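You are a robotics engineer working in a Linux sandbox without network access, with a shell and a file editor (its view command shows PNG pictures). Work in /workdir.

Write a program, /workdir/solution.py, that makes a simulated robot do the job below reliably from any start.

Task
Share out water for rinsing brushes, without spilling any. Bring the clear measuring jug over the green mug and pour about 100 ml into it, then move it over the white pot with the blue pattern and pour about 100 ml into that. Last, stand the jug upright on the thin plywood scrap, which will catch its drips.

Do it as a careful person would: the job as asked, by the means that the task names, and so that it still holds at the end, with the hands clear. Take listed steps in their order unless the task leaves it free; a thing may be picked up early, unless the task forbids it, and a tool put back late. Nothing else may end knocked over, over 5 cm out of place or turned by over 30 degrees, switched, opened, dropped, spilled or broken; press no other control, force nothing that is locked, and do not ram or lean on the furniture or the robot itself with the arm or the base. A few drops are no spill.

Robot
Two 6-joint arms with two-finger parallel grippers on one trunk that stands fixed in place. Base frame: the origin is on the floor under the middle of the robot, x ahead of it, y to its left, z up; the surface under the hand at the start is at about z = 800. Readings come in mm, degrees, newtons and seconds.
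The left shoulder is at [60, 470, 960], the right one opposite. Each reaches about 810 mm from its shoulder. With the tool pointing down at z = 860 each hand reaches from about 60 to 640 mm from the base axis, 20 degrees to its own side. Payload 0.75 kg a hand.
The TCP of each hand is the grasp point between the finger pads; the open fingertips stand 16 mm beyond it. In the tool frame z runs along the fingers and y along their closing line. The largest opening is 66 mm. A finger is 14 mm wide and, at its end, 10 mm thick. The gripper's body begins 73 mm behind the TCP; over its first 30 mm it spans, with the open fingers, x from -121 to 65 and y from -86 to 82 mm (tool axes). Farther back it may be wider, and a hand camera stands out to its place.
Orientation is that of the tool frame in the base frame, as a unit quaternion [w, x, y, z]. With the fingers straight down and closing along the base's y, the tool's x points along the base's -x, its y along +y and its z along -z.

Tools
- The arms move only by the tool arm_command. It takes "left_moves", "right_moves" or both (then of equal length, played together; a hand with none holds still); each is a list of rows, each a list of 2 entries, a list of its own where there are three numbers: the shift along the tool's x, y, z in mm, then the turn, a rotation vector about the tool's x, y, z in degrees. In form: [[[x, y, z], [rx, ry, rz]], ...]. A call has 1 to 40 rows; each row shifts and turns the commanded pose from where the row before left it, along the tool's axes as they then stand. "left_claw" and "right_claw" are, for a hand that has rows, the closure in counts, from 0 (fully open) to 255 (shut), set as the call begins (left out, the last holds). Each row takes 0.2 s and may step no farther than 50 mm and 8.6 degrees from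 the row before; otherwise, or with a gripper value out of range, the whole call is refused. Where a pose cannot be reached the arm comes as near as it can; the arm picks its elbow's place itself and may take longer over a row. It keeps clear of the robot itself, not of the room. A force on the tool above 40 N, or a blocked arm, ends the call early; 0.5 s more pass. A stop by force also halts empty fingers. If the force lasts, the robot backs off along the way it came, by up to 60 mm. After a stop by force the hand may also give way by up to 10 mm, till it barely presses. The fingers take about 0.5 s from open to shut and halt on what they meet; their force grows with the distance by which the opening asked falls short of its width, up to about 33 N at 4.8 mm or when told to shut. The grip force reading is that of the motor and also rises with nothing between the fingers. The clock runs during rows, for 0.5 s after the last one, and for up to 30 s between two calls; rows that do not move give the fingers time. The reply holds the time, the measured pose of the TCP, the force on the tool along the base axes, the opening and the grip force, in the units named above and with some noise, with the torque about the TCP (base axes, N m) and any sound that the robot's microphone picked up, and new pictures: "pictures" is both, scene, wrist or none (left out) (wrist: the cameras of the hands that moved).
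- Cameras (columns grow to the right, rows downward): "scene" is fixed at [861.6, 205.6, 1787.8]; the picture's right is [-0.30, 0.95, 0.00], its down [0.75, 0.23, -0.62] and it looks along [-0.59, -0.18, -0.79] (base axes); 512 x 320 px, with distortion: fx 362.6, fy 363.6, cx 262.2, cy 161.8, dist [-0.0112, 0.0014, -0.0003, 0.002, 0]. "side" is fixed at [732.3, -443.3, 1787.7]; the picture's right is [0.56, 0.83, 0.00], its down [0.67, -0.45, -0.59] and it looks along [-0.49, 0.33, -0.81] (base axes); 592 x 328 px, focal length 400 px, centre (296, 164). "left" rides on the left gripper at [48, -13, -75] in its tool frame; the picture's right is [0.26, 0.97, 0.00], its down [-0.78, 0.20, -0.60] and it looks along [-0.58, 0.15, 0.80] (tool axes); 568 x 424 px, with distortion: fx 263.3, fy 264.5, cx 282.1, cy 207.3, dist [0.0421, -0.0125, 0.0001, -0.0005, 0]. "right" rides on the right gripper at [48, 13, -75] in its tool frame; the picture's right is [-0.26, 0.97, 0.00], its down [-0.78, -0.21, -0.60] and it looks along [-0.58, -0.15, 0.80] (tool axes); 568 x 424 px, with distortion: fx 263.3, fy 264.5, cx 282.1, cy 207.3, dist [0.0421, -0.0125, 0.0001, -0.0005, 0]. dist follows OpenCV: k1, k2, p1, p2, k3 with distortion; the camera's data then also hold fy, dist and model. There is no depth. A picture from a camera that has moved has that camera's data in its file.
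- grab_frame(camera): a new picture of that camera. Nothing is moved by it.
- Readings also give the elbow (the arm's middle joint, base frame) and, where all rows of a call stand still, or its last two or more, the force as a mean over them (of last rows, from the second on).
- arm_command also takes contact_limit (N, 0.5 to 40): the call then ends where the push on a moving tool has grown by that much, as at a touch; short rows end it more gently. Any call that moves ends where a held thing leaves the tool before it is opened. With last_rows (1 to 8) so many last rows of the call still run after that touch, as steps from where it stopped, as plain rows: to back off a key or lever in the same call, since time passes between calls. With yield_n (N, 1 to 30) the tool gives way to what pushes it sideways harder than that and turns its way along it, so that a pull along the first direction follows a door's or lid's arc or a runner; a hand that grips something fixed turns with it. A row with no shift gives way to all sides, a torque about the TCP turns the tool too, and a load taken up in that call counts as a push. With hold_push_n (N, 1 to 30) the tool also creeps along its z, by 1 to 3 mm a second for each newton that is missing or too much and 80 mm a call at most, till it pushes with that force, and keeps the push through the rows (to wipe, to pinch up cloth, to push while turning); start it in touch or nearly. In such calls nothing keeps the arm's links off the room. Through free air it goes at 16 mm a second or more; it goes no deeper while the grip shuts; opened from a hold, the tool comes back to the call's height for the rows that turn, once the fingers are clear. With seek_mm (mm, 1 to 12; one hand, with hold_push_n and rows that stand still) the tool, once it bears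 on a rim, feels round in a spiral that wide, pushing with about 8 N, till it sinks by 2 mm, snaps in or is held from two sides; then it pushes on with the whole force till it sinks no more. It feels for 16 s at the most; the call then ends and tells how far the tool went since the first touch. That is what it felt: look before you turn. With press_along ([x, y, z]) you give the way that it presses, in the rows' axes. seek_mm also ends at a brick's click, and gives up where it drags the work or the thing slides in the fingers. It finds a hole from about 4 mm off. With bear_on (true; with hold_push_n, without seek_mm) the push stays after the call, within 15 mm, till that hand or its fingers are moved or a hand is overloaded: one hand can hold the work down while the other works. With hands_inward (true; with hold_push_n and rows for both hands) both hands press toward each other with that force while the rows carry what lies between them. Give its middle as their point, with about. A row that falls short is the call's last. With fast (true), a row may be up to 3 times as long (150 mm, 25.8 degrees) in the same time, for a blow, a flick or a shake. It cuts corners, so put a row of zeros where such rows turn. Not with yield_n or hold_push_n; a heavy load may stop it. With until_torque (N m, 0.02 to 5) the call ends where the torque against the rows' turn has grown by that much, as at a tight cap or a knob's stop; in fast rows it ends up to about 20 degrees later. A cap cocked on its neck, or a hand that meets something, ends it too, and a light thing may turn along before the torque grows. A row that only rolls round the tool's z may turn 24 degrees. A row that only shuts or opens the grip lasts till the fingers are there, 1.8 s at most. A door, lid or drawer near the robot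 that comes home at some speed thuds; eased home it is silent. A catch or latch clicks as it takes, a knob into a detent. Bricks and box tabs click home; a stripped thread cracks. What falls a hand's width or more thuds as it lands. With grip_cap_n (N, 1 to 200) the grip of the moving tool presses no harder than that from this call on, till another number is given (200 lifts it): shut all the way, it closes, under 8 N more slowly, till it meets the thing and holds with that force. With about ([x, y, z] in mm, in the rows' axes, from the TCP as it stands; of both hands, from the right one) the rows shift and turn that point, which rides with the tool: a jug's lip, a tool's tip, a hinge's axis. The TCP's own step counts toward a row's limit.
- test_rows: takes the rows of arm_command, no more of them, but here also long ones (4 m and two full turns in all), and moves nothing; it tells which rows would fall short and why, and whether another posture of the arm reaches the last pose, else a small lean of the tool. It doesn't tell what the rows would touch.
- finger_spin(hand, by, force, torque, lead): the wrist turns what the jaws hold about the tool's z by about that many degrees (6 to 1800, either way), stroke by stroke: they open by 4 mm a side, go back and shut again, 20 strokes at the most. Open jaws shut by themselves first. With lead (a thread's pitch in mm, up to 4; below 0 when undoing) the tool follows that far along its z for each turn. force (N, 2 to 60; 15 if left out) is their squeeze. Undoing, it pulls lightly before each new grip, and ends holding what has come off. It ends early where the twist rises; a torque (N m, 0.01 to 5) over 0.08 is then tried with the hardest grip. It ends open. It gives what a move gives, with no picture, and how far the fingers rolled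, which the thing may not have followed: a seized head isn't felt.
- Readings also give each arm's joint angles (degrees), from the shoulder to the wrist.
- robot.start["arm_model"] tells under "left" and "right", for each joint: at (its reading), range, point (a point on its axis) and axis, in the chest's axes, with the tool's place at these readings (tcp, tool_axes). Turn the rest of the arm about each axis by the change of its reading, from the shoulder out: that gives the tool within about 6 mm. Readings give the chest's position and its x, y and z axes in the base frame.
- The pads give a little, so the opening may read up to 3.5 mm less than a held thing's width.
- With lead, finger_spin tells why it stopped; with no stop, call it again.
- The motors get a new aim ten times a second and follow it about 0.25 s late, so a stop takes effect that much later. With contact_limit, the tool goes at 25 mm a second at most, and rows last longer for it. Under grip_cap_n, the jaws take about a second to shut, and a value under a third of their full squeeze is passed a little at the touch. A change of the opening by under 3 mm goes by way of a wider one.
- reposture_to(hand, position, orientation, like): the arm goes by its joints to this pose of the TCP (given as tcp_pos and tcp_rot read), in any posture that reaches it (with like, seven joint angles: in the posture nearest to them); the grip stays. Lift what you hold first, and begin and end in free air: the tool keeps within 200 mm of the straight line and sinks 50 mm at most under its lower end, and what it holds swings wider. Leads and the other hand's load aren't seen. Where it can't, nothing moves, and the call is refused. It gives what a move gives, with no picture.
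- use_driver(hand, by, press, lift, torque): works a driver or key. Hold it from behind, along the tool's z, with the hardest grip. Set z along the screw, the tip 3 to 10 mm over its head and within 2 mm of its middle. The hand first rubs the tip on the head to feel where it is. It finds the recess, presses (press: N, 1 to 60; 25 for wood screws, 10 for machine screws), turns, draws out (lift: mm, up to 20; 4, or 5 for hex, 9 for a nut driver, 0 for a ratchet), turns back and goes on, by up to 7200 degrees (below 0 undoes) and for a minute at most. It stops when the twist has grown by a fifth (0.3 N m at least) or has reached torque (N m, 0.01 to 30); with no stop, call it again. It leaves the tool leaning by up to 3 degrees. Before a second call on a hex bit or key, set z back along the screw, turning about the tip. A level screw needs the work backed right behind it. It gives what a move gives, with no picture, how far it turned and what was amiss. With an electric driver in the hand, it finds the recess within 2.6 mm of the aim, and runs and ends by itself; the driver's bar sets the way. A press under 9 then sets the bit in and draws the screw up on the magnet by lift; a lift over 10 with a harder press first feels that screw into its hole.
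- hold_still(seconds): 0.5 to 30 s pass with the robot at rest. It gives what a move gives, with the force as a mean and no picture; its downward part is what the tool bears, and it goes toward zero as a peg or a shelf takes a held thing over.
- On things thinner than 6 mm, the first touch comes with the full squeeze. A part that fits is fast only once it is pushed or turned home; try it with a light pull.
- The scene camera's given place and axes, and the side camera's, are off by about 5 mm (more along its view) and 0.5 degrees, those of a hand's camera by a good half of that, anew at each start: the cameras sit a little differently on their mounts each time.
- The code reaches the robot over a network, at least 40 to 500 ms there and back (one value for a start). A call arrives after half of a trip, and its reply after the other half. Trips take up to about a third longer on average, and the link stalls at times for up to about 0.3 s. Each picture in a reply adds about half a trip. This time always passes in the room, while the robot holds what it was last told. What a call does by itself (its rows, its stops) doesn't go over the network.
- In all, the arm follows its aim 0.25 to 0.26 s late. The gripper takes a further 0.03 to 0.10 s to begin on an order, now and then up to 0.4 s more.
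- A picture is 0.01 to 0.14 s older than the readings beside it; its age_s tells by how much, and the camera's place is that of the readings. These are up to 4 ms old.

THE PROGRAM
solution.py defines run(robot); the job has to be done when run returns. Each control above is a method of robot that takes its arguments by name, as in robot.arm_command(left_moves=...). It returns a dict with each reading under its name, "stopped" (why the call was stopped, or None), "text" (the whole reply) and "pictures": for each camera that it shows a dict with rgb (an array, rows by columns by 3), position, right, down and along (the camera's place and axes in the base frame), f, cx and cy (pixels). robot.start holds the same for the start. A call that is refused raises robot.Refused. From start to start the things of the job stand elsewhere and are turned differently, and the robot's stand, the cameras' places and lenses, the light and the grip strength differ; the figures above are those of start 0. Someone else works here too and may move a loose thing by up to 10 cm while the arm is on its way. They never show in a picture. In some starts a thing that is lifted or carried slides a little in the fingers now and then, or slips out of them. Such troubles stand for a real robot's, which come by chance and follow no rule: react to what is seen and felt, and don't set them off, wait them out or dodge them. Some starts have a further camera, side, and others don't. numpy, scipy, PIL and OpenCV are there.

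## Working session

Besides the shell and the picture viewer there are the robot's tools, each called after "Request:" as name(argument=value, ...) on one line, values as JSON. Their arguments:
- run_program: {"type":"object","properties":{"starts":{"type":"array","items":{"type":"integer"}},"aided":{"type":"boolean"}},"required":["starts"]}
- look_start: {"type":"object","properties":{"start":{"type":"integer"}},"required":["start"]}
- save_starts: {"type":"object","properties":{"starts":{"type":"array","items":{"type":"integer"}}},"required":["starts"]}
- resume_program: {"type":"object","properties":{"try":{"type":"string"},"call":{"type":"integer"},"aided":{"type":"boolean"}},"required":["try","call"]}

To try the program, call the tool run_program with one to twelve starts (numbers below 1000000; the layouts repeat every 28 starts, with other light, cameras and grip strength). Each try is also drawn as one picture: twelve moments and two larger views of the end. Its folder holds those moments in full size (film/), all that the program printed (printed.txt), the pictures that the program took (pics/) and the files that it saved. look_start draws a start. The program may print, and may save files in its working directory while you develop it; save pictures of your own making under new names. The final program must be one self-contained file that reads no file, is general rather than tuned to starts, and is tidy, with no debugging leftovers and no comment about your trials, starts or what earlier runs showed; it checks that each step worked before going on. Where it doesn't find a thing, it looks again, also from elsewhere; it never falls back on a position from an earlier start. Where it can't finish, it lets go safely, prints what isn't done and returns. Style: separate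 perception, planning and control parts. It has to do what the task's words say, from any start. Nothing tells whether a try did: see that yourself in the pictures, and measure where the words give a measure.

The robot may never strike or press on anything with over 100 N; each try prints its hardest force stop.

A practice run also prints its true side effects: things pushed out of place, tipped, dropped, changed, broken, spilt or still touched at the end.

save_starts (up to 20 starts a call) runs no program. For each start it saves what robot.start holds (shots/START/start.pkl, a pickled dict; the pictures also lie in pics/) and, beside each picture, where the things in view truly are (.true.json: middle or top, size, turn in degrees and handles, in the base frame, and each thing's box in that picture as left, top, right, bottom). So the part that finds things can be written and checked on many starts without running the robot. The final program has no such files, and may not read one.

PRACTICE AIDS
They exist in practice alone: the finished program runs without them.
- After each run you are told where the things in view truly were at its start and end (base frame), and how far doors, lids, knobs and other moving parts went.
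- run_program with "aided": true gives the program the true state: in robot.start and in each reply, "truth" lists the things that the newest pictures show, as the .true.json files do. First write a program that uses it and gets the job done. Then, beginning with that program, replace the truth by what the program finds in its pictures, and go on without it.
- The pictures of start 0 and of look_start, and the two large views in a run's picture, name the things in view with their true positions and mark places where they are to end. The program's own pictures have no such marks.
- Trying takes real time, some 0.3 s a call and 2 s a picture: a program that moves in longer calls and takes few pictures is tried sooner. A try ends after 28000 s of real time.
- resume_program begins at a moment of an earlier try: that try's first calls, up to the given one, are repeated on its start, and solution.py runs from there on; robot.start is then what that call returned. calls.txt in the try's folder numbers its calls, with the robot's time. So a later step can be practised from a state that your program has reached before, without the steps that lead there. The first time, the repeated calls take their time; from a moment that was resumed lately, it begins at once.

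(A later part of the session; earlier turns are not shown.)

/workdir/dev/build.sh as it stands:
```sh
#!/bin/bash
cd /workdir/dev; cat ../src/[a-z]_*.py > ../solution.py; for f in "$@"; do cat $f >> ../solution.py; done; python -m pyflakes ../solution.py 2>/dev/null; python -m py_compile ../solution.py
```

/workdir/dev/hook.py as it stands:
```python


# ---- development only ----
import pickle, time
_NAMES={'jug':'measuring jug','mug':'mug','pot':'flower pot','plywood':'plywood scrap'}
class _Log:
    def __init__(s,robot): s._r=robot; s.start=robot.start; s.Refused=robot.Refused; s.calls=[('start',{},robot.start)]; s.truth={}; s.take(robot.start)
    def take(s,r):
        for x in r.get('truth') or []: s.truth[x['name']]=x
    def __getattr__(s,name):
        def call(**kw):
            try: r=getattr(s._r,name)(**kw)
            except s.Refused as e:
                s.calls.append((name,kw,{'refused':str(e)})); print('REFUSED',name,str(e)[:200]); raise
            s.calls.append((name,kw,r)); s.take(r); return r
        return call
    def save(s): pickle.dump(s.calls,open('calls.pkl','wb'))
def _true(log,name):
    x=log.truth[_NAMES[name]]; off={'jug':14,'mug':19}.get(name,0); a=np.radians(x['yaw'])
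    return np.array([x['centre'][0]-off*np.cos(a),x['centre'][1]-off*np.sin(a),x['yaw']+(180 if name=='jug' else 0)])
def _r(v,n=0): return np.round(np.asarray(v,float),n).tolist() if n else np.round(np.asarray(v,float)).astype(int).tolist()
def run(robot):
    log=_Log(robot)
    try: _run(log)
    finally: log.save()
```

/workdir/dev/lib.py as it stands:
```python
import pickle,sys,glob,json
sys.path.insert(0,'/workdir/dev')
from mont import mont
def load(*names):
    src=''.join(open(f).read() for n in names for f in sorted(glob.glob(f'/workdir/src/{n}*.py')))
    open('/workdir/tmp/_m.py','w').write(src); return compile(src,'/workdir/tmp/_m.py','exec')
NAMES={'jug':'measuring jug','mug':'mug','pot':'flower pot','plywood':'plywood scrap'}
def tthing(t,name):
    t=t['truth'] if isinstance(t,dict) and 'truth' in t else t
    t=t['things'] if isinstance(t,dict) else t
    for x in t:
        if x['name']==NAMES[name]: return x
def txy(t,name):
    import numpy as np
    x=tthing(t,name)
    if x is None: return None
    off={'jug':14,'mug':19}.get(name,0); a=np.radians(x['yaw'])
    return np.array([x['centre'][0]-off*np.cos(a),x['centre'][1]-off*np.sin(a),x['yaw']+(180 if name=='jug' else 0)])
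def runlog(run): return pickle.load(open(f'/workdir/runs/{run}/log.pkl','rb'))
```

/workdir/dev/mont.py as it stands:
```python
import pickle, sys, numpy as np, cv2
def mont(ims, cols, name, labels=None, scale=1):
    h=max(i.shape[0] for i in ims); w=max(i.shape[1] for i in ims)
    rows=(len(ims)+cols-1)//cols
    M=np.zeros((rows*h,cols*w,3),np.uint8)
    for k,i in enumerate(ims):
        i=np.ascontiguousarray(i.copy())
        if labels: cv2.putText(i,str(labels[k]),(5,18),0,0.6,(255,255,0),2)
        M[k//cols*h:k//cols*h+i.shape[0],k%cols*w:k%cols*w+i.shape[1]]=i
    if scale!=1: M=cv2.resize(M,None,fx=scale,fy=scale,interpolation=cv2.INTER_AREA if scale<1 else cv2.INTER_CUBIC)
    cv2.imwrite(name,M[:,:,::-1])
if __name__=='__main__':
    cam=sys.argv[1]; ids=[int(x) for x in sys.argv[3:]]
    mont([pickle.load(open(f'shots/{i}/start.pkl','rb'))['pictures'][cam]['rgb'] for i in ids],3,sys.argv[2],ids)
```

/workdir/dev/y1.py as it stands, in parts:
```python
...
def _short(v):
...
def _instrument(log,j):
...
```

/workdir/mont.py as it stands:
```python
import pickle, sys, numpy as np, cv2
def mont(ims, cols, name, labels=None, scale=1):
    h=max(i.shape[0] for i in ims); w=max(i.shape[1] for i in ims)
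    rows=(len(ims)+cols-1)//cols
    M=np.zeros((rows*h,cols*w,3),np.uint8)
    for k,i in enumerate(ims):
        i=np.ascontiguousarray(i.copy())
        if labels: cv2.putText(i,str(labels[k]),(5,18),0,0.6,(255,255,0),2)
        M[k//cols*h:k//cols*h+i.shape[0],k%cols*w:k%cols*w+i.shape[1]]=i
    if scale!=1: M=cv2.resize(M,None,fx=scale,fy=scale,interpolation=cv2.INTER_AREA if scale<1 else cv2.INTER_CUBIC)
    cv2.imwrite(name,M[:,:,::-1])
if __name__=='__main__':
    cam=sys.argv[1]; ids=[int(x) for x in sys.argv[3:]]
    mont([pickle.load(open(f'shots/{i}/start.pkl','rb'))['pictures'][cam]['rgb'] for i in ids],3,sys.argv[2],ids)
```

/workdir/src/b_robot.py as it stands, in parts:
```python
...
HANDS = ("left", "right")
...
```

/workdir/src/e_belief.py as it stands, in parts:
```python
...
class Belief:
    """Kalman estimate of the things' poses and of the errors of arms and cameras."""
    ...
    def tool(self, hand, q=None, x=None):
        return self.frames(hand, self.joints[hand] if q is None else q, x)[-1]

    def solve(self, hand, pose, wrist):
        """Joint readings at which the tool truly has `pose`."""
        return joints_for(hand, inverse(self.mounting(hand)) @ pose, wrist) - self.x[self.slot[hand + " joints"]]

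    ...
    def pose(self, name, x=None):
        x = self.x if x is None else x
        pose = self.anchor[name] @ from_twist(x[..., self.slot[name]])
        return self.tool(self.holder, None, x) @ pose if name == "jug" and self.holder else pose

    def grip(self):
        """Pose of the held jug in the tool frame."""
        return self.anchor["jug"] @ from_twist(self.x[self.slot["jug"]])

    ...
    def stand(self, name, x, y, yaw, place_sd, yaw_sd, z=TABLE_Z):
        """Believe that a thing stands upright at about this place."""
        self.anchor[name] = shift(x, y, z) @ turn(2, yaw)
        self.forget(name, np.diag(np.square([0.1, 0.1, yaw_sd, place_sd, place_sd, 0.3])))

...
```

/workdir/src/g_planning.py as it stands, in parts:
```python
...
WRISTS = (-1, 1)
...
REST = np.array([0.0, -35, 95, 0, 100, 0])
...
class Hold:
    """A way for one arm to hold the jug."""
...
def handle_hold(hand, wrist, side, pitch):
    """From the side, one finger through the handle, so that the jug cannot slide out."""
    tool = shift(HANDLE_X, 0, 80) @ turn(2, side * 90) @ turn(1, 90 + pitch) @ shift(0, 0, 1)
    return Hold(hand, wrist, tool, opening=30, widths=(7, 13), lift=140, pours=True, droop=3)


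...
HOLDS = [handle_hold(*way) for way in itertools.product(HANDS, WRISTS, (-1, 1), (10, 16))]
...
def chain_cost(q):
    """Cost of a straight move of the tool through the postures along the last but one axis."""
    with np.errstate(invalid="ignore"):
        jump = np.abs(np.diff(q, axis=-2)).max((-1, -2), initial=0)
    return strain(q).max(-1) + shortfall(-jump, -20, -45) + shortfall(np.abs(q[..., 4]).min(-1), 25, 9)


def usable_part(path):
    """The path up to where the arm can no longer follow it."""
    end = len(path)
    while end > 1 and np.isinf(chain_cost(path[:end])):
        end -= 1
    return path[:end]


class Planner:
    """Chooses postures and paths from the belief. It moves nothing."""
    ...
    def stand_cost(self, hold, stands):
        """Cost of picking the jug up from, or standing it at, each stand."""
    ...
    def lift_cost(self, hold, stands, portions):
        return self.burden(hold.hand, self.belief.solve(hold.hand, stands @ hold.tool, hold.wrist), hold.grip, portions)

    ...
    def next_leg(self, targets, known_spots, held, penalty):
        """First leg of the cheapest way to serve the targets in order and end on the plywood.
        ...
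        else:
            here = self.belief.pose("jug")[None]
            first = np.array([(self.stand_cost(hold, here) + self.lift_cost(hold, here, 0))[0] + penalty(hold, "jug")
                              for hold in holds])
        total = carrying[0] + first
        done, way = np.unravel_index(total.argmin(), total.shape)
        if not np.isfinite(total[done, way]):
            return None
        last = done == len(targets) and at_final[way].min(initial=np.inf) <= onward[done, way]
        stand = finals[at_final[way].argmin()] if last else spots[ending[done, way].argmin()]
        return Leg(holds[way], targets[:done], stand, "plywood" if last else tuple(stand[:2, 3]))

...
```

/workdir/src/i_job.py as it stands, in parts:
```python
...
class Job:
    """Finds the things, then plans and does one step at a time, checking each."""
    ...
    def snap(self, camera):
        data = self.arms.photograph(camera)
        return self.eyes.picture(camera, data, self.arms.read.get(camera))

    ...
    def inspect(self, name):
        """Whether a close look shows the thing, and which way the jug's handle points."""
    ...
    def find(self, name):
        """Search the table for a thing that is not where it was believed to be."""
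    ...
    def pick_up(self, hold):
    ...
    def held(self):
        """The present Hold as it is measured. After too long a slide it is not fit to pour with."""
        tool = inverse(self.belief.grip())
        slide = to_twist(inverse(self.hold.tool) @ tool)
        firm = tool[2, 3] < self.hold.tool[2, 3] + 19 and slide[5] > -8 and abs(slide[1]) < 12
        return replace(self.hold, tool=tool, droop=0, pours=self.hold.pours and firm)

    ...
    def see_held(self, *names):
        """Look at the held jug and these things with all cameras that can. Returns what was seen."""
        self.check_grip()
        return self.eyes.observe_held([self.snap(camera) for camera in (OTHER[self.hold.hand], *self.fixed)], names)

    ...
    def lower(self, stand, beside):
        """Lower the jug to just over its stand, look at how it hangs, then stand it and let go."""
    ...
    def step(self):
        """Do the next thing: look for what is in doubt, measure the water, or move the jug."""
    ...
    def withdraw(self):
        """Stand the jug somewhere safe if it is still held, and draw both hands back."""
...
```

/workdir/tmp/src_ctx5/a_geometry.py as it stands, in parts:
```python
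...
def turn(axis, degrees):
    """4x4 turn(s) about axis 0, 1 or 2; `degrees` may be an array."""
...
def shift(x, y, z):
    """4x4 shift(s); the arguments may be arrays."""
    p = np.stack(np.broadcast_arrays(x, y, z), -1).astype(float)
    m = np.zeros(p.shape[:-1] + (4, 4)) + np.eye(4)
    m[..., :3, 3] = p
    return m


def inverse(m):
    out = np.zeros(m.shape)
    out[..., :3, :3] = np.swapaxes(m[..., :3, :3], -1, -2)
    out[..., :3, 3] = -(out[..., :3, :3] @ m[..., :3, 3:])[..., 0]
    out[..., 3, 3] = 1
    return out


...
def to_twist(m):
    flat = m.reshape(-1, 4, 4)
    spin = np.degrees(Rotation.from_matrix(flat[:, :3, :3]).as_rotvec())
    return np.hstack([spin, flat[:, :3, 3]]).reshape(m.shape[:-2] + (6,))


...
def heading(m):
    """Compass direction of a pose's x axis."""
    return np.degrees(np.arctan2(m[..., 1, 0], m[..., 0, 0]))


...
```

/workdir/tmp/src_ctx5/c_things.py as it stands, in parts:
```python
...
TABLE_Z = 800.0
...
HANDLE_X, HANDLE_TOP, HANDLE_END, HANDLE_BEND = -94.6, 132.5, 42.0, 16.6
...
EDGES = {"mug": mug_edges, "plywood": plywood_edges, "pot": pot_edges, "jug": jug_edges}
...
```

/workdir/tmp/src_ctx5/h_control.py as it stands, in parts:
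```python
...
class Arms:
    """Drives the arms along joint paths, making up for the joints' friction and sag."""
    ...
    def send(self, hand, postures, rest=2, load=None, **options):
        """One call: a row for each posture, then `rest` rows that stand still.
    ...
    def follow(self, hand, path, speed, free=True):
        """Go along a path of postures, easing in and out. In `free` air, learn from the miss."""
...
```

Request:
run_program(starts=[71], aided=true)

```text
start 71: the program ran to its end; ended at 771 s after 372 calls; force stops 0; side effects: none; picture: runs/031_start71/film.png
truly, at the start (base frame, mm): measuring jug middle [414.0, -79.0, 872.0], turned 156.0 degrees; mug middle [456.0, 74.0, 847.0], turned -6.0 degrees; flower pot middle [549.0, -400.0, 863.0], turned -124.0 degrees; plywood scrap middle [495.0, 291.0, 803.0], turned 80.0 degrees
truly, at the end (base frame, mm): measuring jug middle [417.0, -79.0, 872.0], turned 149.0 degrees; mug middle [456.0, 74.0, 847.0], turned -6.0 degrees; flower pot middle [549.0, -400.0, 863.0], turned -124.0 degrees; plywood scrap middle [495.0, 291.0, 803.0], turned 80.0 degrees
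truly, parts that move: measuring tape hook slides from 0 (shut) to 50 (open) mm: 50 at the start, 50 to 50 on the way, 50 at the end; measuring tape slides from 0 (shut) to 50 (open) mm: 50 at the start, 44 to 50 on the way, 50 at the end
VAR 22 80 1 16 slide [-0.1, -2.1, -17.8, -26.0, 2.5, -8.6] w 15.8 F 17.9 tilt 13 45
VAR 22 80 8 16 slide [2.5, -0.1, -6.1, -0.2, 0.0, -0.6] w 10.9 F 20.5 tilt 3 82
VAR 22 80 14 16 slide [3.0, 0.2, -4.4, -1.0, -1.1, -2.4] w 10.4 F 21.9 tilt 2 121
VAR 18 80 1 16 slide [4.1, 0.2, -10.7, -0.3, -0.3, -0.5] w 11.9 F 19.3 tilt 8 159
VAR 18 80 8 16 slide [3.2, 0.1, -10.0, -1.3, -0.4, -1.0] w 12.2 F 19.6 tilt 7 199
VAR 18 80 14 16 slide [4.3, 0.8, -10.2, 1.3, -0.4, -2.9] w 12.0 F 19.1 tilt 8 239
VAR 18 90 8 16 slide [3.6, 0.4, -8.9, -1.9, -0.4, 0.5] w 11.2 F 20.8 tilt 6 281
VAR 18 80 4 28 slide [3.8, 0.2, -5.0, 2.6, -0.1, -4.1] w 10.9 F 20.0 tilt 2 321
VAR 15 80 14 16 slide [4.6, 0.2, -10.5, 0.5, -0.2, -3.4] w 12.2 F 17.5 tilt 8 360
```

```bash
cd /workdir/dev; ls ../shots/0/pics; grep -l "next_leg" *.py; cat > p1.py <<'E'
from lib import *
import time
src=''.join(open(f).read() for n in 'abcdefg' for f in sorted(glob.glob(f'/workdir/src/{n}_*.py')))
src=src.replace("        last = done == len(targets)","        self.total=total[done, way]\n        last = done == len(targets)")
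exec(src)
def belief(k):
    b=Belief(); t=json.load(open(f'/workdir/shots/{k}/pics/000_scene.true.json'))
    for n in EDGES:
        p=txy(t,n)
        if p is None:
            for f in glob.glob(f'/workdir/shots/{k}/pics/*.true.json'):
                p=txy(json.load(open(f)),n) if p is None else p
        b.stand(n,*p,1,1)
    b.joints={h:REST.copy() for h in HANDS}; b.opening={h:66 for h in HANDS}; b.volume=300
    return b
def plan(k):
    b=belief(k); P=Planner(b); targets=['mug','pot']; spots=[tuple(b.pose('jug')[:2,3])]; out=[]; first=None
    for _ in range(6):
        leg=P.next_leg(targets,spots,None,lambda *a:0)
        if leg is None: return np.inf,out
        first=first or P.total; h=leg.hold
        out.append(f"{h.hand[0]}{'H%d'%round(np.degrees(np.arcsin(-h.tool[2,2]))) if h.pours else 'R'}{''.join(t[0] for t in leg.targets)}")
        targets=targets[len(leg.targets):]; b.volume-=100*len(leg.targets)
        if leg.place=='plywood': return first,out
        b.stand('jug',*leg.stand[:2,3],heading(leg.stand),1,1); spots.append(leg.place)
    return first,out
if __name__=='__main__':
    RIM=[h for h in HOLDS if not h.pours]
    for ps in eval(sys.argv[1]):
        HOLDS[:]=[handle_hold(*way) for way in itertools.product(HANDS, WRISTS, (-1, 1), ps)]+RIM
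        R=[plan(k) for k in range(28)]
        print(ps,'inf',sum(np.isinf(r[0]) for r in R),'legs',sum(len(r[1]) for r in R),'cost',np.mean([r[0] for r in R if np.isfinite(r[0])]).round(2))
        print('   ',' | '.join(f"{k}:{r[0]:.1f} "+','.join(r[1]) for k,r in enumerate(R)),flush=True)
E
(python p1.py "[(10,16),(28,),(22,)]" > ../tmp/o1.txt 2>&1 &) ; python p1.py "[(36,),(16,28),(44,)]" > ../tmp/o2.txt 2>&1; sleep 20; cat ../tmp/o1.txt ../tmp/o2.txt
```

```text
000_left.json
000_left.png
000_left.true.json
000_right.json
000_right.png
000_right.true.json
000_scene.json
000_scene.png
000_scene.true.json
000_side.json
000_side.png
000_side.true.json
t4.py
y1.py
(10, 16) inf 0 legs 54 cost 3.99
    0:5.8 rR,rH16mp | 1:1.3 rH16mp | 2:2.0 rH10mp | 3:8.4 rR,rH16mp,lH16 | 4:6.0 rH10mp,lH16 | 5:5.0 rR,rH16mp | 6:4.9 rH16,lH16m,rH16p | 7:3.3 rH16mp,lH16 | 8:5.1 rH16,lH16m,rH16p | 9:4.9 lH16,rH16mp | 10:5.0 rR,rH16mp | 11:5.4 rR,rH10mp | 12:2.0 rH10mp | 13:6.4 rR,rH10mp | 14:1.1 rH16mp | 15:3.1 rH16mp,lH10 | 16:2.9 lH16m,rH16p | 17:1.2 rH16mp | 18:5.3 rH16,lH16m,rH16p | 19:1.4 rH16mp | 20:3.0 rH16mp,lH16 | 21:2.2 rH10mp | 22:7.2 rH16,lH16m,rH16p,lH16 | 23:7.8 rR,rH10mp | 24:3.8 rH16mp,lH16 | 25:1.4 rH16mp | 26:4.9 rH16,lH16m,rH16p | 27:0.9 rH16mp
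(28,) inf 0 legs 61 cost 4.16
    0:2.7 rH28mp | 1:2.6 rH28mp | 2:5.2 rH28,lH28m,rH28p | 3:8.6 rR,rH28mp,lH28 | 4:8.3 rH28,lH28m,rH28p,lH28 | 5:2.9 rH28mp | 6:4.9 rH28,lH28m,rH28p | 7:3.9 rH28mp,lH28 | 8:4.9 rH28,lH28m,rH28p | 9:3.0 rH28mp,lH28 | 10:5.6 rR,rH28mp | 11:2.9 lH28m,rH28p | 12:5.0 rH28,lH28m,rH28p | 13:4.7 lH28m,rH28p | 14:1.3 rH28mp | 15:4.1 rH28mp,lH28 | 16:2.9 lH28m,rH28p | 17:2.3 rH28mp | 18:5.0 rH28,lH28m,rH28p | 19:1.4 rH28mp | 20:3.1 rH28mp,lH28 | 21:5.0 rH28,lH28m,rH28p | 22:7.2 rH28,lH28m,rH28p,lH28 | 23:4.7 rH28mp,lH28 | 24:7.2 rR,rH28mp,lH28 | 25:1.4 rH28mp | 26:4.9 rH28,lH28m,rH28p | 27:0.9 rH28mp
(22,) inf 0 legs 58 cost 3.94
    0:5.5 rR,rH22mp | 1:1.7 rH22mp | 2:5.2 rH22,lH22m,rH22p | 3:8.4 rR,rH22mp,lH22 | 4:5.6 rH22mp,lH22 | 5:2.5 rH22mp | 6:4.9 rH22,lH22m,rH22p | 7:3.2 rH22mp,lH22 | 8:4.9 rH22,lH22m,rH22p | 9:2.7 rH22mp | 10:5.2 rR,rH22mp | 11:2.4 rH22mp | 12:5.1 rH22,lH22m,rH22p | 13:7.4 rR,lH22m,rH22p | 14:1.2 rH22mp | 15:3.3 rH22mp,lH22 | 16:2.9 lH22m,rH22p | 17:1.5 rH22mp | 18:5.1 rH22,lH22m,rH22p | 19:1.1 rH22mp | 20:2.9 rH22mp,lH22 | 21:5.1 rH22,lH22m,rH22p | 22:7.2 rH22,lH22m,rH22p,lH22 | 23:4.7 rH22mp,lH22 | 24:3.9 rH22mp,lH22 | 25:1.3 rH22mp | 26:4.9 rH22,lH22m,rH22p | 27:0.9 rH22mp
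(36,) inf 0 legs 64 cost 4.4
    0:1.9 rH36mp | 1:4.9 rH36,lH36m,rH36p | 2:5.3 rH36,lH36m,rH36p | 3:8.3 rR,rH36mp,lH36 | 4:7.4 rH36,lH36m,rH36p,lH36 | 5:4.3 rH36mp | 6:4.9 rH36,lH36m,rH36p | 7:4.9 rH36mp,lH36 | 8:4.9 rH36,lH36m,rH36p | 9:3.1 rH36mp,lH36 | 10:5.8 rR,rH36mp | 11:2.9 lH36m,rH36p | 12:5.0 rH36,lH36m,rH36p | 13:4.1 lH36m,rH36p | 14:1.4 rH36mp | 15:5.1 rH36mp,lH36 | 16:3.1 lH36m,rH36p | 17:4.3 lH36m,rH36p | 18:4.9 rH36,lH36m,rH36p | 19:1.7 rH36mp | 20:3.3 rH36mp,lH36 | 21:5.1 rH36,lH36m,rH36p | 22:7.4 rH36,lH36m,rH36p,lH36 | 23:4.3 rH36mp,lH36 | 24:7.2 rR,rH36mp,lH36 | 25:1.9 rH36mp | 26:5.0 rH36,lH36m,rH36p | 27:0.9 rH36mp
(16, 28) inf 0 legs 54 cost 3.52
    0:2.7 rH28mp | 1:1.3 rH16mp | 2:2.2 rH16mp | 3:8.3 rR,rH28mp,lH16 | 4:5.7 rH16mp,lH28 | 5:2.9 rH28mp | 6:4.9 rH28,lH28m,rH28p | 7:3.3 rH16mp,lH28 | 8:4.9 rH28,lH28m,rH28p | 9:3.0 rH28mp,lH28 | 10:5.0 rR,rH16mp | 11:2.9 lH28m,rH28p | 12:5.0 rH28,lH16m,rH28p | 13:4.7 lH28m,rH28p | 14:1.1 rH16mp | 15:2.9 rH16mp,lH28 | 16:2.9 lH28m,rH16p | 17:1.2 rH16mp | 18:5.0 rH28,lH16m,rH16p | 19:1.4 rH16mp | 20:3.0 rH16mp,lH28 | 21:2.3 rH16mp | 22:7.2 rH16,lH28m,rH28p,lH28 | 23:4.1 rH28mp,lH16 | 24:3.8 rH16mp,lH16 | 25:1.4 rH16mp | 26:4.9 rH16,lH28m,rH16p | 27:0.9 rH16mp
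(44,) inf 0 legs 70 cost 4.82
    0:1.6 rH44mp | 1:4.9 rH44,lH44m,rH44p | 2:5.3 rH44,lH44m,rH44p | 3:7.3 rR,rH44mp,lH44 | 4:5.8 lH44m,rH44p,lH44 | 5:7.0 rR,lH44m,rH44p | 6:4.9 rH44,lH44m,rH44p | 7:5.6 lH44m,rH44p,lH44 | 8:4.9 rH44,lH44m,rH44p | 9:3.2 rH44mp,lH44 | 10:7.0 rR,lH44m,rH44p | 11:2.9 lH44m,rH44p | 12:5.1 rH44,lH44m,rH44p | 13:4.0 lH44m,rH44p | 14:1.7 rH44mp | 15:7.6 rR,rH44mp,lH44 | 16:3.6 lH44m,rH44p | 17:4.9 lH44m,rH44p | 18:4.9 rH44,lH44m,rH44p | 19:5.6 rH44,lH44m,rH44p | 20:4.0 rH44mp,lH44 | 21:5.0 rH44,lH44m,rH44p | 22:7.6 rH44,lH44m,rH44p,lH44 | 23:4.2 rH44mp,lH44 | 24:7.5 rR,rH44mp,lH44 | 25:2.6 rH44mp | 26:5.2 rH44,lH44m,rH44p | 27:1.2 rH44mp
```

```bash
cd /workdir; cat > dev/e8.py <<'E'

def _hold(hand,wrist,side,pitch,z,depth,opening=30):
    tool = shift(HANDLE_X, 0, z) @ turn(2, side * 90) @ turn(1, 90 + pitch) @ shift(0, 0, depth)
    return Hold(hand,wrist,tool,opening,(5,20),140,True,3)
def _run(log):
    j=Job(log); _instrument(log,j); b=j.belief; arms=j.arms
    fingers=arms.fingers; cap=[22]
    weak=abs(log.truth[_NAMES['pot']]['centre'][0]-464)<5
    def fing(hand,opening):
        if opening or weak: return fingers(hand,opening)
        arms.send(hand,[],rest=10,**{hand+'_claw':255,'grip_cap_n':cap[0]}); return b.opening[hand]
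    arms.fingers=fing
    def show(h,*a):
        r=[x[2] for x in log.calls if 't' in x[2]][-1]; t=log.truth[_NAMES['jug']]
        print(*a,'jug in grip',_r(to_twist(h.tool@b.grip())[:3],1),'slide',_r(to_twist(inverse(h.tool)@inverse(b.grip()))[3:],1),'w',b.opening[h.hand],'F',r[h.hand+'_grip_force'],'tilt',t.get('tilt'),len(log.calls),flush=True)
    try:
        j.step()
        for c,z,depth,pitch in (WEAK if weak else VARIANTS):
            try:
                while j.unseen: j.inspect(j.unseen.pop())
                stand=b.pose('jug'); stand=shift(*stand[:2,3],TABLE_Z)@turn(2,heading(stand))
                hs=[_hold(*w,pitch,z,depth) for w in itertools.product(HANDS,WRISTS,(-1,1))]
                def tipped(h):
                    P=shift(0,0,140)@stand@shift(-60,0,80)@turn(1,np.arange(0,51,5.))@shift(60,0,-80)
                    return b.solve(h.hand,P@inverse(h.grip),h.wrist)
                cs=[(j.planner.stand_cost(h,stand[None])+j.planner.lift_cost(h,stand[None],0))[0]+min(3,chain_cost(tipped(h))) for h in hs]
                if np.isinf(min(cs)): print('no way',pitch); continue
                h=hs[np.argmin(cs)]; cap[0]=c; HOLDS.append(h)
                j.pick_up(h)
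                if not j.hold: continue
                show(h,'VAR',c,z,depth,pitch,_short(h))
                path=usable_part(tipped(j.held()))
                if len(path)>4:
                    arms.follow(h.hand,path,Arms.CAREFUL); j.see_held(); show(h,'     tipped')
                    arms.follow(h.hand,path[::-1],Arms.CAREFUL); j.see_held(); show(h,'     back  ')
                j.lower(stand,'pot')
            except Trouble as e: print('T',c,z,depth,pitch,e); j.withdraw()
        j.withdraw()
    finally:
        pickle.dump(_SHOTS,open('shots.pkl','wb')); open('trace.txt','w').write('\n'.join(_TRACE)+'\n')
VARIANTS=[(22,78,1,28),(18,78,1,28),(18,74,1,36),(18,68,1,44),(15,78,1,28),(15,74,1,36),(15,68,1,44),(15,78,5,36)]
WEAK=[(0,78,1,28),(0,74,1,36),(0,68,1,44),(0,78,4,36),(0,78,1,28),(0,74,1,36)]
E
dev/build.sh hook.py y1.py e8.py
```

```text
(no output)
```

Request:
run_program(starts=[71,64], aided=true)

```text
start 71: the program crashed; ended at 578 s after 276 calls; force stops 0; side effects: none; picture: runs/032_start71/film.png
truly, at the start (base frame, mm): measuring jug middle [414.0, -79.0, 872.0], turned 156.0 degrees; mug middle [456.0, 74.0, 847.0], turned -6.0 degrees; flower pot middle [549.0, -400.0, 863.0], turned -124.0 degrees; plywood scrap middle [495.0, 291.0, 803.0], turned 80.0 degrees
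truly, at the end (base frame, mm): measuring jug middle [427.0, -41.0, 872.0], turned 151.0 degrees; mug middle [456.0, 74.0, 847.0], turned -6.0 degrees; flower pot middle [549.0, -400.0, 863.0], turned -124.0 degrees; plywood scrap middle [495.0, 291.0, 803.0], turned 80.0 degrees
truly, parts that move: measuring tape hook slides from 0 (shut) to 50 (open) mm: 50 at the start, 50 to 50 on the way, 50 at the end; measuring tape slides from 0 (shut) to 50 (open) mm: 50 at the start, 44 to 50 on the way, 50 at the end
.3, 7.9, 0.4] slide [1.3, -0.2, -1.7] w 11.2 F 18.8 tilt 5 101
     tipped jug in grip [-1.4, 6.4, 0.5] slide [2.1, -1.0, -1.7] w 10.4 F 16.9 tilt 48 105
     back   jug in grip [-0.7, 7.8, 0.7] slide [1.4, -1.3, -2.9] w 11.0 F 18.8 tilt 1 109
VAR 18 74 1 36 rRw-1#34 jug in grip [-0.5, 8.4, 0.7] slide [4.0, -0.1, -7.9] w 11.0 F 18.5 tilt 5 149
     tipped jug in grip [-0.6, 7.9, -0.2] slide [4.5, 0.2, -9.1] w 10.7 F 18.2 tilt 49 153
     back   jug in grip [-0.7, 8.9, 0.3] slide [4.4, -0.3, -9.8] w 11.4 F 18.2 tilt 1 157
T 18 68 1 44 the fingers did not close on the jug as they should
VAR 15 78 1 28 rRw-1#36 jug in grip [-0.4, 9.1, 0.6] slide [0.8, -0.1, -1.8] w 11.7 F 16.9 tilt 6 226
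     tipped jug in grip [-1.0, 8.2, 0.3] slide [0.5, -0.4, -1.9] w 11.4 F 16.4 tilt 49 230
     back   jug in grip [-1.0, 9.9, 0.2] slide [-0.2, -0.8, -2.9] w 11.8 F 17.8 tilt 1 234
T 15 74 1 36 the right arm was stopped: stopped in row 20 (right hand): the held thing left the tool; the commanded pose is now the measured one
Traceback (most recent call last):
  File "solution.py", line 2125, in run
    try: _run(log)
         ~~~~^^^^^
  File "solution.py", line 2213, in _run
    while j.unseen: j.inspect(j.unseen.pop())
                    ~~~~~~~~~^^^^^^^^^^^^^^^^
  File "solution.py", line 2146, in g
    r=f(*a,**k); _TRACE[i]+=f" -> {_short(r)}" if r is not None else ''; return r
  File "solution.py", line 1657, in inspect
    if not self.look(hand, name, lambda x: b.pose(name, x)):
           ~~~~~~~~~^^^^^^^^^^^^^^^^^^^^^^^^^^^^^^^^^^^^^^^
  File "solution.py", line 1650, in look
    return self.post(hand, [name], goal) and name in self.glance([hand], [name])
           ~~~~~~~~~^^^^^^^^^^^^^^^^^^^^
  File "solution.py", line 2146, in g
    r=f(*a,**k); _TRACE[i]+=f" -> {_short(r)}" if r is not None else ''; return r
  File "solution.py", line 1645, in post
    postures = self.planner.views(self.eyes.samples[hand], names, goal, work, level)
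  File "solution.py", line 1379, in views
    point = np.mean([apply(b.pose(name), MIDDLES[name][None])[0] for name in names], 0)
                           ~~~~~~^^^^^^
  File "solution.py", line 571, in pose
    pose = self.anchor[name] @ from_twist(x[..., self.slot[name]])
           ~~~~~~~~~~~^^^^^^
KeyError: 'jug'

start 64: the program ran to its end; ended at 495 s after 263 calls; force stops 0; side effects: none; picture: runs/032_start64/film.png
truly, at the start (base frame, mm): measuring jug middle [444.0, -99.0, 872.0], turned -141.0 degrees; mug middle [496.0, 207.0, 847.0], turned -153.0 degrees; flower pot middle [464.0, -382.0, 863.0], turned -158.0 degrees; plywood scrap middle [310.0, 145.0, 803.0], turned -75.0 degrees
truly, at the end (base frame, mm): measuring jug middle [461.0, -117.0, 872.0], turned -141.0 degrees; mug middle [496.0, 207.0, 847.0], turned -153.0 degrees; flower pot middle [464.0, -382.0, 863.0], turned -158.0 degrees; plywood scrap middle [310.0, 145.0, 803.0], turned -75.0 degrees
truly, parts that move: measuring tape slides from 0 (shut) to 50 (open) mm: 44 at the start, 44 to 50 on the way, 50 at the end; measuring tape hook slides from 0 (shut) to 50 (open) mm: 50 at the start, 50 to 50 on the way, 50 at the end
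VAR 0 78 1 28 rRw1#32 jug in grip [1.2, 3.6, 0.9] slide [2.2, 0.6, -1.0] w 9.9 F 22.5 tilt 1 44
     tipped jug in grip [1.4, 3.4, 0.2] slide [1.2, 0.3, -1.0] w 9.9 F 22.3 tilt 29 48
     back   jug in grip [1.4, 3.8, 0.6] slide [2.1, 0.6, -0.5] w 9.9 F 21.9 tilt 0 52
VAR 0 74 1 36 rRw1#33 jug in grip [0.0, 8.0, -1.2] slide [6.1, -0.0, -7.5] w 10.5 F 22.2 tilt 6 88
     tipped jug in grip [0.0, 8.3, -1.2] slide [6.0, -0.5, -9.0] w 10.6 F 22.4 tilt 30 92
     back   jug in grip [-0.0, 8.3, -0.2] slide [7.4, 0.0, -9.3] w 10.6 F 22.5 tilt 1 96
T 0 68 1 44 the fingers did not close on the jug as they should
VAR 0 78 4 36 rRw1#35 jug in grip [0.6, 9.2, -3.6] slide [7.4, -1.4, -13.7] w 9.9 F 21.9 tilt 9 157
     tipped jug in grip [0.2, 9.2, -3.2] slide [7.5, -1.2, -16.0] w 9.8 F 21.9 tilt 35 161
     back   jug in grip [0.5, 9.9, -2.5] slide [8.3, -0.9, -16.8] w 9.9 F 21.8 tilt 1 165
VAR 0 78 1 28 rRw1#36 jug in grip [0.6, 3.9, 0.5] slide [0.3, 0.6, -1.3] w 10.0 F 22.2 tilt 1 204
     tipped jug in grip [0.2, 2.9, 0.0] slide [0.2, 0.6, -1.3] w 9.6 F 22.1 tilt 33 208
     back   jug in grip [2.1, 5.7, -0.9] slide [-1.4, 0.2, -2.6] w 10.5 F 22.2 tilt 3 212
VAR 0 74 1 36 rRw1#37 jug in grip [0.9, 7.8, -0.8] slide [5.6, 0.2, -7.5] w 10.9 F 22.1 tilt 5 245
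     tipped jug in grip [0.6, 7.8, -0.6] slide [5.7, -0.1, -8.1] w 10.5 F 22.0 tilt 35 249
     back   jug in grip [0.8, 7.9, 0.2] slide [6.0, 0.2, -8.5] w 10.5 F 22.3 tilt 0 253
```

```bash
cd /workdir; head -8 runs/032_start71/printed.txt | cut -c1-150; python - <<'E'
s=open('/workdir/dev/e8.py').read()
s=s[:s.index('VARIANTS=[(22')]+'''VARIANTS=[(22,66,1,28),(18,66,1,28),(18,66,1,22),(18,60,1,34),(18,66,1,16),(18,90,1,16),(15,66,1,28),(18,66,6,28)]
WEAK=[(0,66,1,28),(0,66,1,22),(0,60,1,34),(0,72,1,26),(0,66,6,28),(0,80,1,22),(0,66,1,28)]
'''
s=s.replace("                show(h,'VAR'","                j.snap(h.hand); show(h,'VAR'").replace("                while j.unseen: j.inspect(j.unseen.pop())","                if 'jug' not in b.anchor: j.find('jug')\n                while j.unseen: j.inspect(j.unseen.pop())")
open('/workdir/dev/e8.py','w').write(s)
E
dev/build.sh hook.py y1.py e8.py
```

```text
VAR 22 78 1 28 rRw-1#32 jug in grip [0.4, 4.1, 0.5] slide [0.0, -1.0, -3.4] w 9.9 F 21.2 tilt 0 46
     tipped jug in grip [0.6, 3.5, 0.6] slide [0.9, 0.2, -3.0] w 9.8 F 20.5 tilt 49 50
     back   jug in grip [0.7, 4.5, 1.1] slide [0.1, -0.8, -3.4] w 9.9 F 20.8 tilt 0 54
T 22 78 1 28 the jug did not come down to its stand
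VAR 18 78 1 28 rRw-1#33 jug in grip [-0.3, 7.9, 0.4] slide [1.3, -0.2, -1.7] w 11.2 F 18.8 tilt 5 101
     tipped jug in grip [-1.4, 6.4, 0.5] slide [2.1, -1.0, -1.7] w 10.4 F 16.9 tilt 48 105
     back   jug in grip [-0.7, 7.8, 0.7] slide [1.4, -1.3, -2.9] w 11.0 F 18.8 tilt 1 109
VAR 18 74 1 36 rRw-1#34 jug in grip [-0.5, 8.4, 0.7] slide [4.0, -0.1, -7.9] w 11.0 F 18.5 tilt 5 149
```

Request:
run_program(starts=[71,64], aided=true)

```text
start 71: the program ran to its end; ended at 755 s after 371 calls; force stops 0; side effects: none; picture: runs/033_start71/film.png
truly, at the start (base frame, mm): measuring jug middle [414.0, -79.0, 872.0], turned 156.0 degrees; mug middle [456.0, 74.0, 847.0], turned -6.0 degrees; flower pot middle [549.0, -400.0, 863.0], turned -124.0 degrees; plywood scrap middle [495.0, 291.0, 803.0], turned 80.0 degrees
truly, at the end (base frame, mm): measuring jug middle [402.0, -44.0, 872.0], turned 147.0 degrees; mug middle [365.0, 88.0, 847.0], turned -5.0 degrees; flower pot middle [549.0, -400.0, 863.0], turned -124.0 degrees; plywood scrap middle [495.0, 291.0, 803.0], turned 80.0 degrees
truly, parts that move: measuring tape hook slides from 0 (shut) to 50 (open) mm: 50 at the start, 50 to 50 on the way, 50 at the end; measuring tape slides from 0 (shut) to 50 (open) mm: 50 at the start, 44 to 50 on the way, 50 at the end
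VAR 22 66 1 28 rRw-1#32 jug in grip [-1.5, 6.9, 2.0] slide [-1.3, -0.3, -3.5] w 10.7 F 18.9 tilt 4 46
VAR 18 66 1 28 rRw-1#33 jug in grip [0.4, 7.7, 0.7] slide [2.0, 0.3, -2.5] w 11.0 F 20.1 tilt 5 87
T 18 66 1 28 the jug did not come down to its stand
VAR 18 66 1 22 rRw-1#34 jug in grip [-2.0, 19.8, -6.3] slide [-33.6, 4.4, -19.2] w 16.0 F 16.6 tilt 16 135
     tipped jug in grip [-2.4, 4.7, -5.5] slide [-33.8, -0.8, -22.7] w 10.4 F 15.8 tilt 36 139
     back   jug in grip [-2.7, 8.0, -5.5] slide [-38.0, -1.0, -24.9] w 11.5 F 19.1 tilt 11 143
T 18 60 1 34 the right arm was stopped: stopped in row 18 (right hand): the held thing left the tool; the commanded pose is now the measured one
VAR 18 66 1 16 rRw-1#36 jug in grip [-0.2, 11.3, 1.2] slide [-2.2, -0.1, 0.1] w 12.0 F 19.3 tilt 9 220
     tipped jug in grip [-0.1, 11.1, 0.6] slide [-1.4, 0.2, -0.3] w 12.0 F 19.3 tilt 50 224
     back   jug in grip [-0.4, 11.8, 0.5] slide [-2.6, -0.7, -0.5] w 12.0 F 19.1 tilt 1 228
VAR 18 90 1 16 rRw-1#37 jug in grip [0.8, 10.8, 1.9] slide [-1.3, 0.1, 0.7] w 11.7 F 19.4 tilt 7 268
     tipped jug in grip [0.4, 6.3, 1.9] slide [0.0, 0.3, 0.4] w 10.9 F 15.5 tilt 46 272
     back   jug in grip [-0.2, 10.2, 2.0] slide [-2.9, -0.4, 0.1] w 11.8 F 19.3 tilt 1 276
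VAR 15 66 1 28 rRw-1#38 jug in grip [-0.4, 12.8, -2.0] slide [-14.6, 4.5, -6.7] w 12.9 F 17.3 tilt 10 316
VAR 18 66 6 28 rRw-1#39 jug in grip [0.7, 6.2, 0.6] slide [3.3, -1.1, -6.3] w 11.0 F 19.4 tilt 4 360

start 64: the program ran to its end; ended at 612 s after 331 calls; force stops 0; side effects: none; picture: runs/033_start64/film.png
truly, at the start (base frame, mm): measuring jug middle [444.0, -99.0, 872.0], turned -141.0 degrees; mug middle [496.0, 207.0, 847.0], turned -153.0 degrees; flower pot middle [464.0, -382.0, 863.0], turned -158.0 degrees; plywood scrap middle [310.0, 145.0, 803.0], turned -75.0 degrees
truly, at the end (base frame, mm): measuring jug middle [452.0, -96.0, 872.0], turned -145.0 degrees; mug middle [496.0, 207.0, 847.0], turned -153.0 degrees; flower pot middle [464.0, -382.0, 863.0], turned -158.0 degrees; plywood scrap middle [310.0, 145.0, 803.0], turned -75.0 degrees
truly, parts that move: measuring tape slides from 0 (shut) to 50 (open) mm: 44 at the start, 0 to 50 on the way, 50 at the end; measuring tape hook slides from 0 (shut) to 50 (open) mm: 50 at the start, 50 to 50 on the way, 50 at the end
VAR 0 66 1 28 rRw1#32 jug in grip [1.2, 3.3, 1.0] slide [2.3, 1.0, -0.5] w 9.7 F 22.3 tilt 1 46
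     tipped jug in grip [0.8, 3.7, 0.3] slide [1.8, 1.0, 0.2] w 9.7 F 21.9 tilt 34 50
     back   jug in grip [1.3, 3.6, 1.1] slide [1.9, 1.3, -0.2] w 9.7 F 21.8 tilt 1 54
VAR 0 66 1 22 rRw1#33 jug in grip [1.6, 8.2, -0.7] slide [-1.5, 1.0, 1.5] w 11.1 F 22.3 tilt 5 90
     tipped jug in grip [1.8, 5.1, -1.0] slide [-3.9, 0.6, 1.4] w 10.2 F 22.2 tilt 41 94
     back   jug in grip [2.2, 6.3, -0.3] slide [-2.6, 1.1, 0.6] w 10.5 F 22.4 tilt 2 98
VAR 0 60 1 34 rRw1#34 jug in grip [1.1, 3.8, 1.6] slide [5.7, 1.2, -4.1] w 9.7 F 21.7 tilt 1 135
     tipped jug in grip [0.9, 3.9, 1.6] slide [6.1, 1.2, -5.5] w 9.7 F 22.5 tilt 24 139
     back   jug in grip [1.2, 3.9, 2.1] slide [6.9, 1.4, -5.8] w 9.8 F 22.3 tilt 1 143
VAR 0 72 1 26 rRw1#35 jug in grip [0.5, 4.8, -0.4] slide [1.1, 1.1, 1.5] w 10.4 F 21.5 tilt 1 179
     tipped jug in grip [1.2, 5.1, -1.1] slide [-1.1, 0.4, 0.5] w 10.5 F 21.8 tilt 29 183
     back   jug in grip [2.0, 5.0, -1.5] slide [-1.3, 0.6, 0.2] w 10.5 F 21.9 tilt 1 187
VAR 0 66 6 28 rRw1#36 jug in grip [1.4, 4.9, 1.4] slide [3.7, 0.8, -4.3] w 10.1 F 22.5 tilt 2 224
     tipped jug in grip [1.1, 4.9, 1.2] slide [2.6, 0.9, -4.4] w 10.1 F 21.7 tilt 29 228
     back   jug in grip [1.4, 5.2, 1.5] slide [3.2, 1.2, -5.0] w 10.1 F 21.6 tilt 1 232
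VAR 0 80 1 22 rRw1#37 jug in grip [0.8, 5.7, 2.1] slide [1.3, 0.4, 2.4] w 10.7 F 22.1 tilt 2 268
     tipped jug in grip [0.5, 6.0, 1.9] slide [0.4, 0.6, 2.8] w 10.7 F 21.7 tilt 24 272
     back   jug in grip [0.6, 6.0, 2.0] slide [0.7, 0.4, 2.8] w 10.7 F 22.1 tilt 1 276
VAR 0 66 1 28 rRw1#38 jug in grip [1.3, 10.4, 3.0] slide [-13.8, -0.4, -5.5] w 11.8 F 21.9 tilt 7 312
     tipped jug in grip [0.9, 10.4, 2.9] slide [-17.4, -0.0, -6.5] w 11.8 F 22.1 tilt 24 316
     back   jug in grip [1.3, 10.5, 3.2] slide [-18.2, -0.1, -6.7] w 11.8 F 21.9 tilt 1 320
```

```bash
cd /workdir; ls; ls src dev runs; wc -l src/*; cat dev/build.sh
```

```text
__pycache__
crops.py
dev
mont.py
pics
runs
shots
solution.py
src
start0
tmp
tools_list.py
dev:
base.py
build.sh
e1.py
e2.py
e3.py
e4.py
e5.py
e6.py
e7.py
e8.py
exp.py
f1.py
fr.py
fr2.py
fr3.py
fr4.py
fr5.py
fr6.py
fr7.py
geo0.py
geo1.pkl
geo1.py
hook.py
id0.py
id1.py
id2.py
id3.py
id4.py
id5.py
id6.py
lib.py
lv0.py
lv1.py
lv2.py
lv3.py
mont.py
p1.py
pr.sh
r1.py
r10.py
r11.py
r2.py
r3.py
r4.py
r5.py
r6.py
r7.py
r8.py
r9.py
s3.py
s4.py
s6.py
s7.py
s8.py
s9.py
sc.py
showlog.py
t1.py
t2.py
t3.py
t4.py
t5.py
use.sh
vs.py
vz.py
w1.py
x1.py
x2.py
x3.py
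y1.py
y2.py
z1.py
z2.py
z3.py
z4.py
z5.py
z6.py
z7.py
z8.py
z9.py

runs:
003_start9
004_start18
005_start18
006_start18
007_start18
008_start14
008_start21
008_start9
009_start12
009_start21
009_start3
009_start9
010_start12
010_start17
011_start17
012_start12
012_start17
013_start12
013_start17
014_start12
014_start17
014_start40
014_start45
015_start12
015_start17
015_start40
015_start45
016_start13
016_start3
016_start40
017_start14
018_start14
018_start17
018_start19
018_start21
018_start27
018_start6
019_start11
019_start42
019_start47
019_start49
019_start55
019_start62
020_start14
021_start12
021_start13
021_start17
021_start3
021_start4
021_start7
022_start12
022_start17
022_start3
022_start4
022_start7
023_start56
023_start60
023_start61
023_start63
023_start64
023_start65
023_start66
023_start71
024_start64
025_start64
026_start64
027_start64
028_start64
029_start64
030_start64
031_start71
032_start64
032_start71
033_start64
033_start71

src:
a_geometry.py
b_robot.py
c_things.py
d_picture.py
e_belief.py
f_eyes.py
g_planning.py
h_control.py
i_job.py
    83 src/a_geometry.py
    95 src/b_robot.py
   197 src/c_things.py
   112 src/d_picture.py
   286 src/e_belief.py
   158 src/f_eyes.py
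   481 src/g_planning.py
   163 src/h_control.py
   526 src/i_job.py
  2101 total
#!/bin/bash
cd /workdir/dev; cat ../src/[a-z]_*.py > ../solution.py; for f in "$@"; do cat $f >> ../solution.py; done; python -m pyflakes ../solution.py 2>/dev/null; python -m py_compile ../solution.py
```

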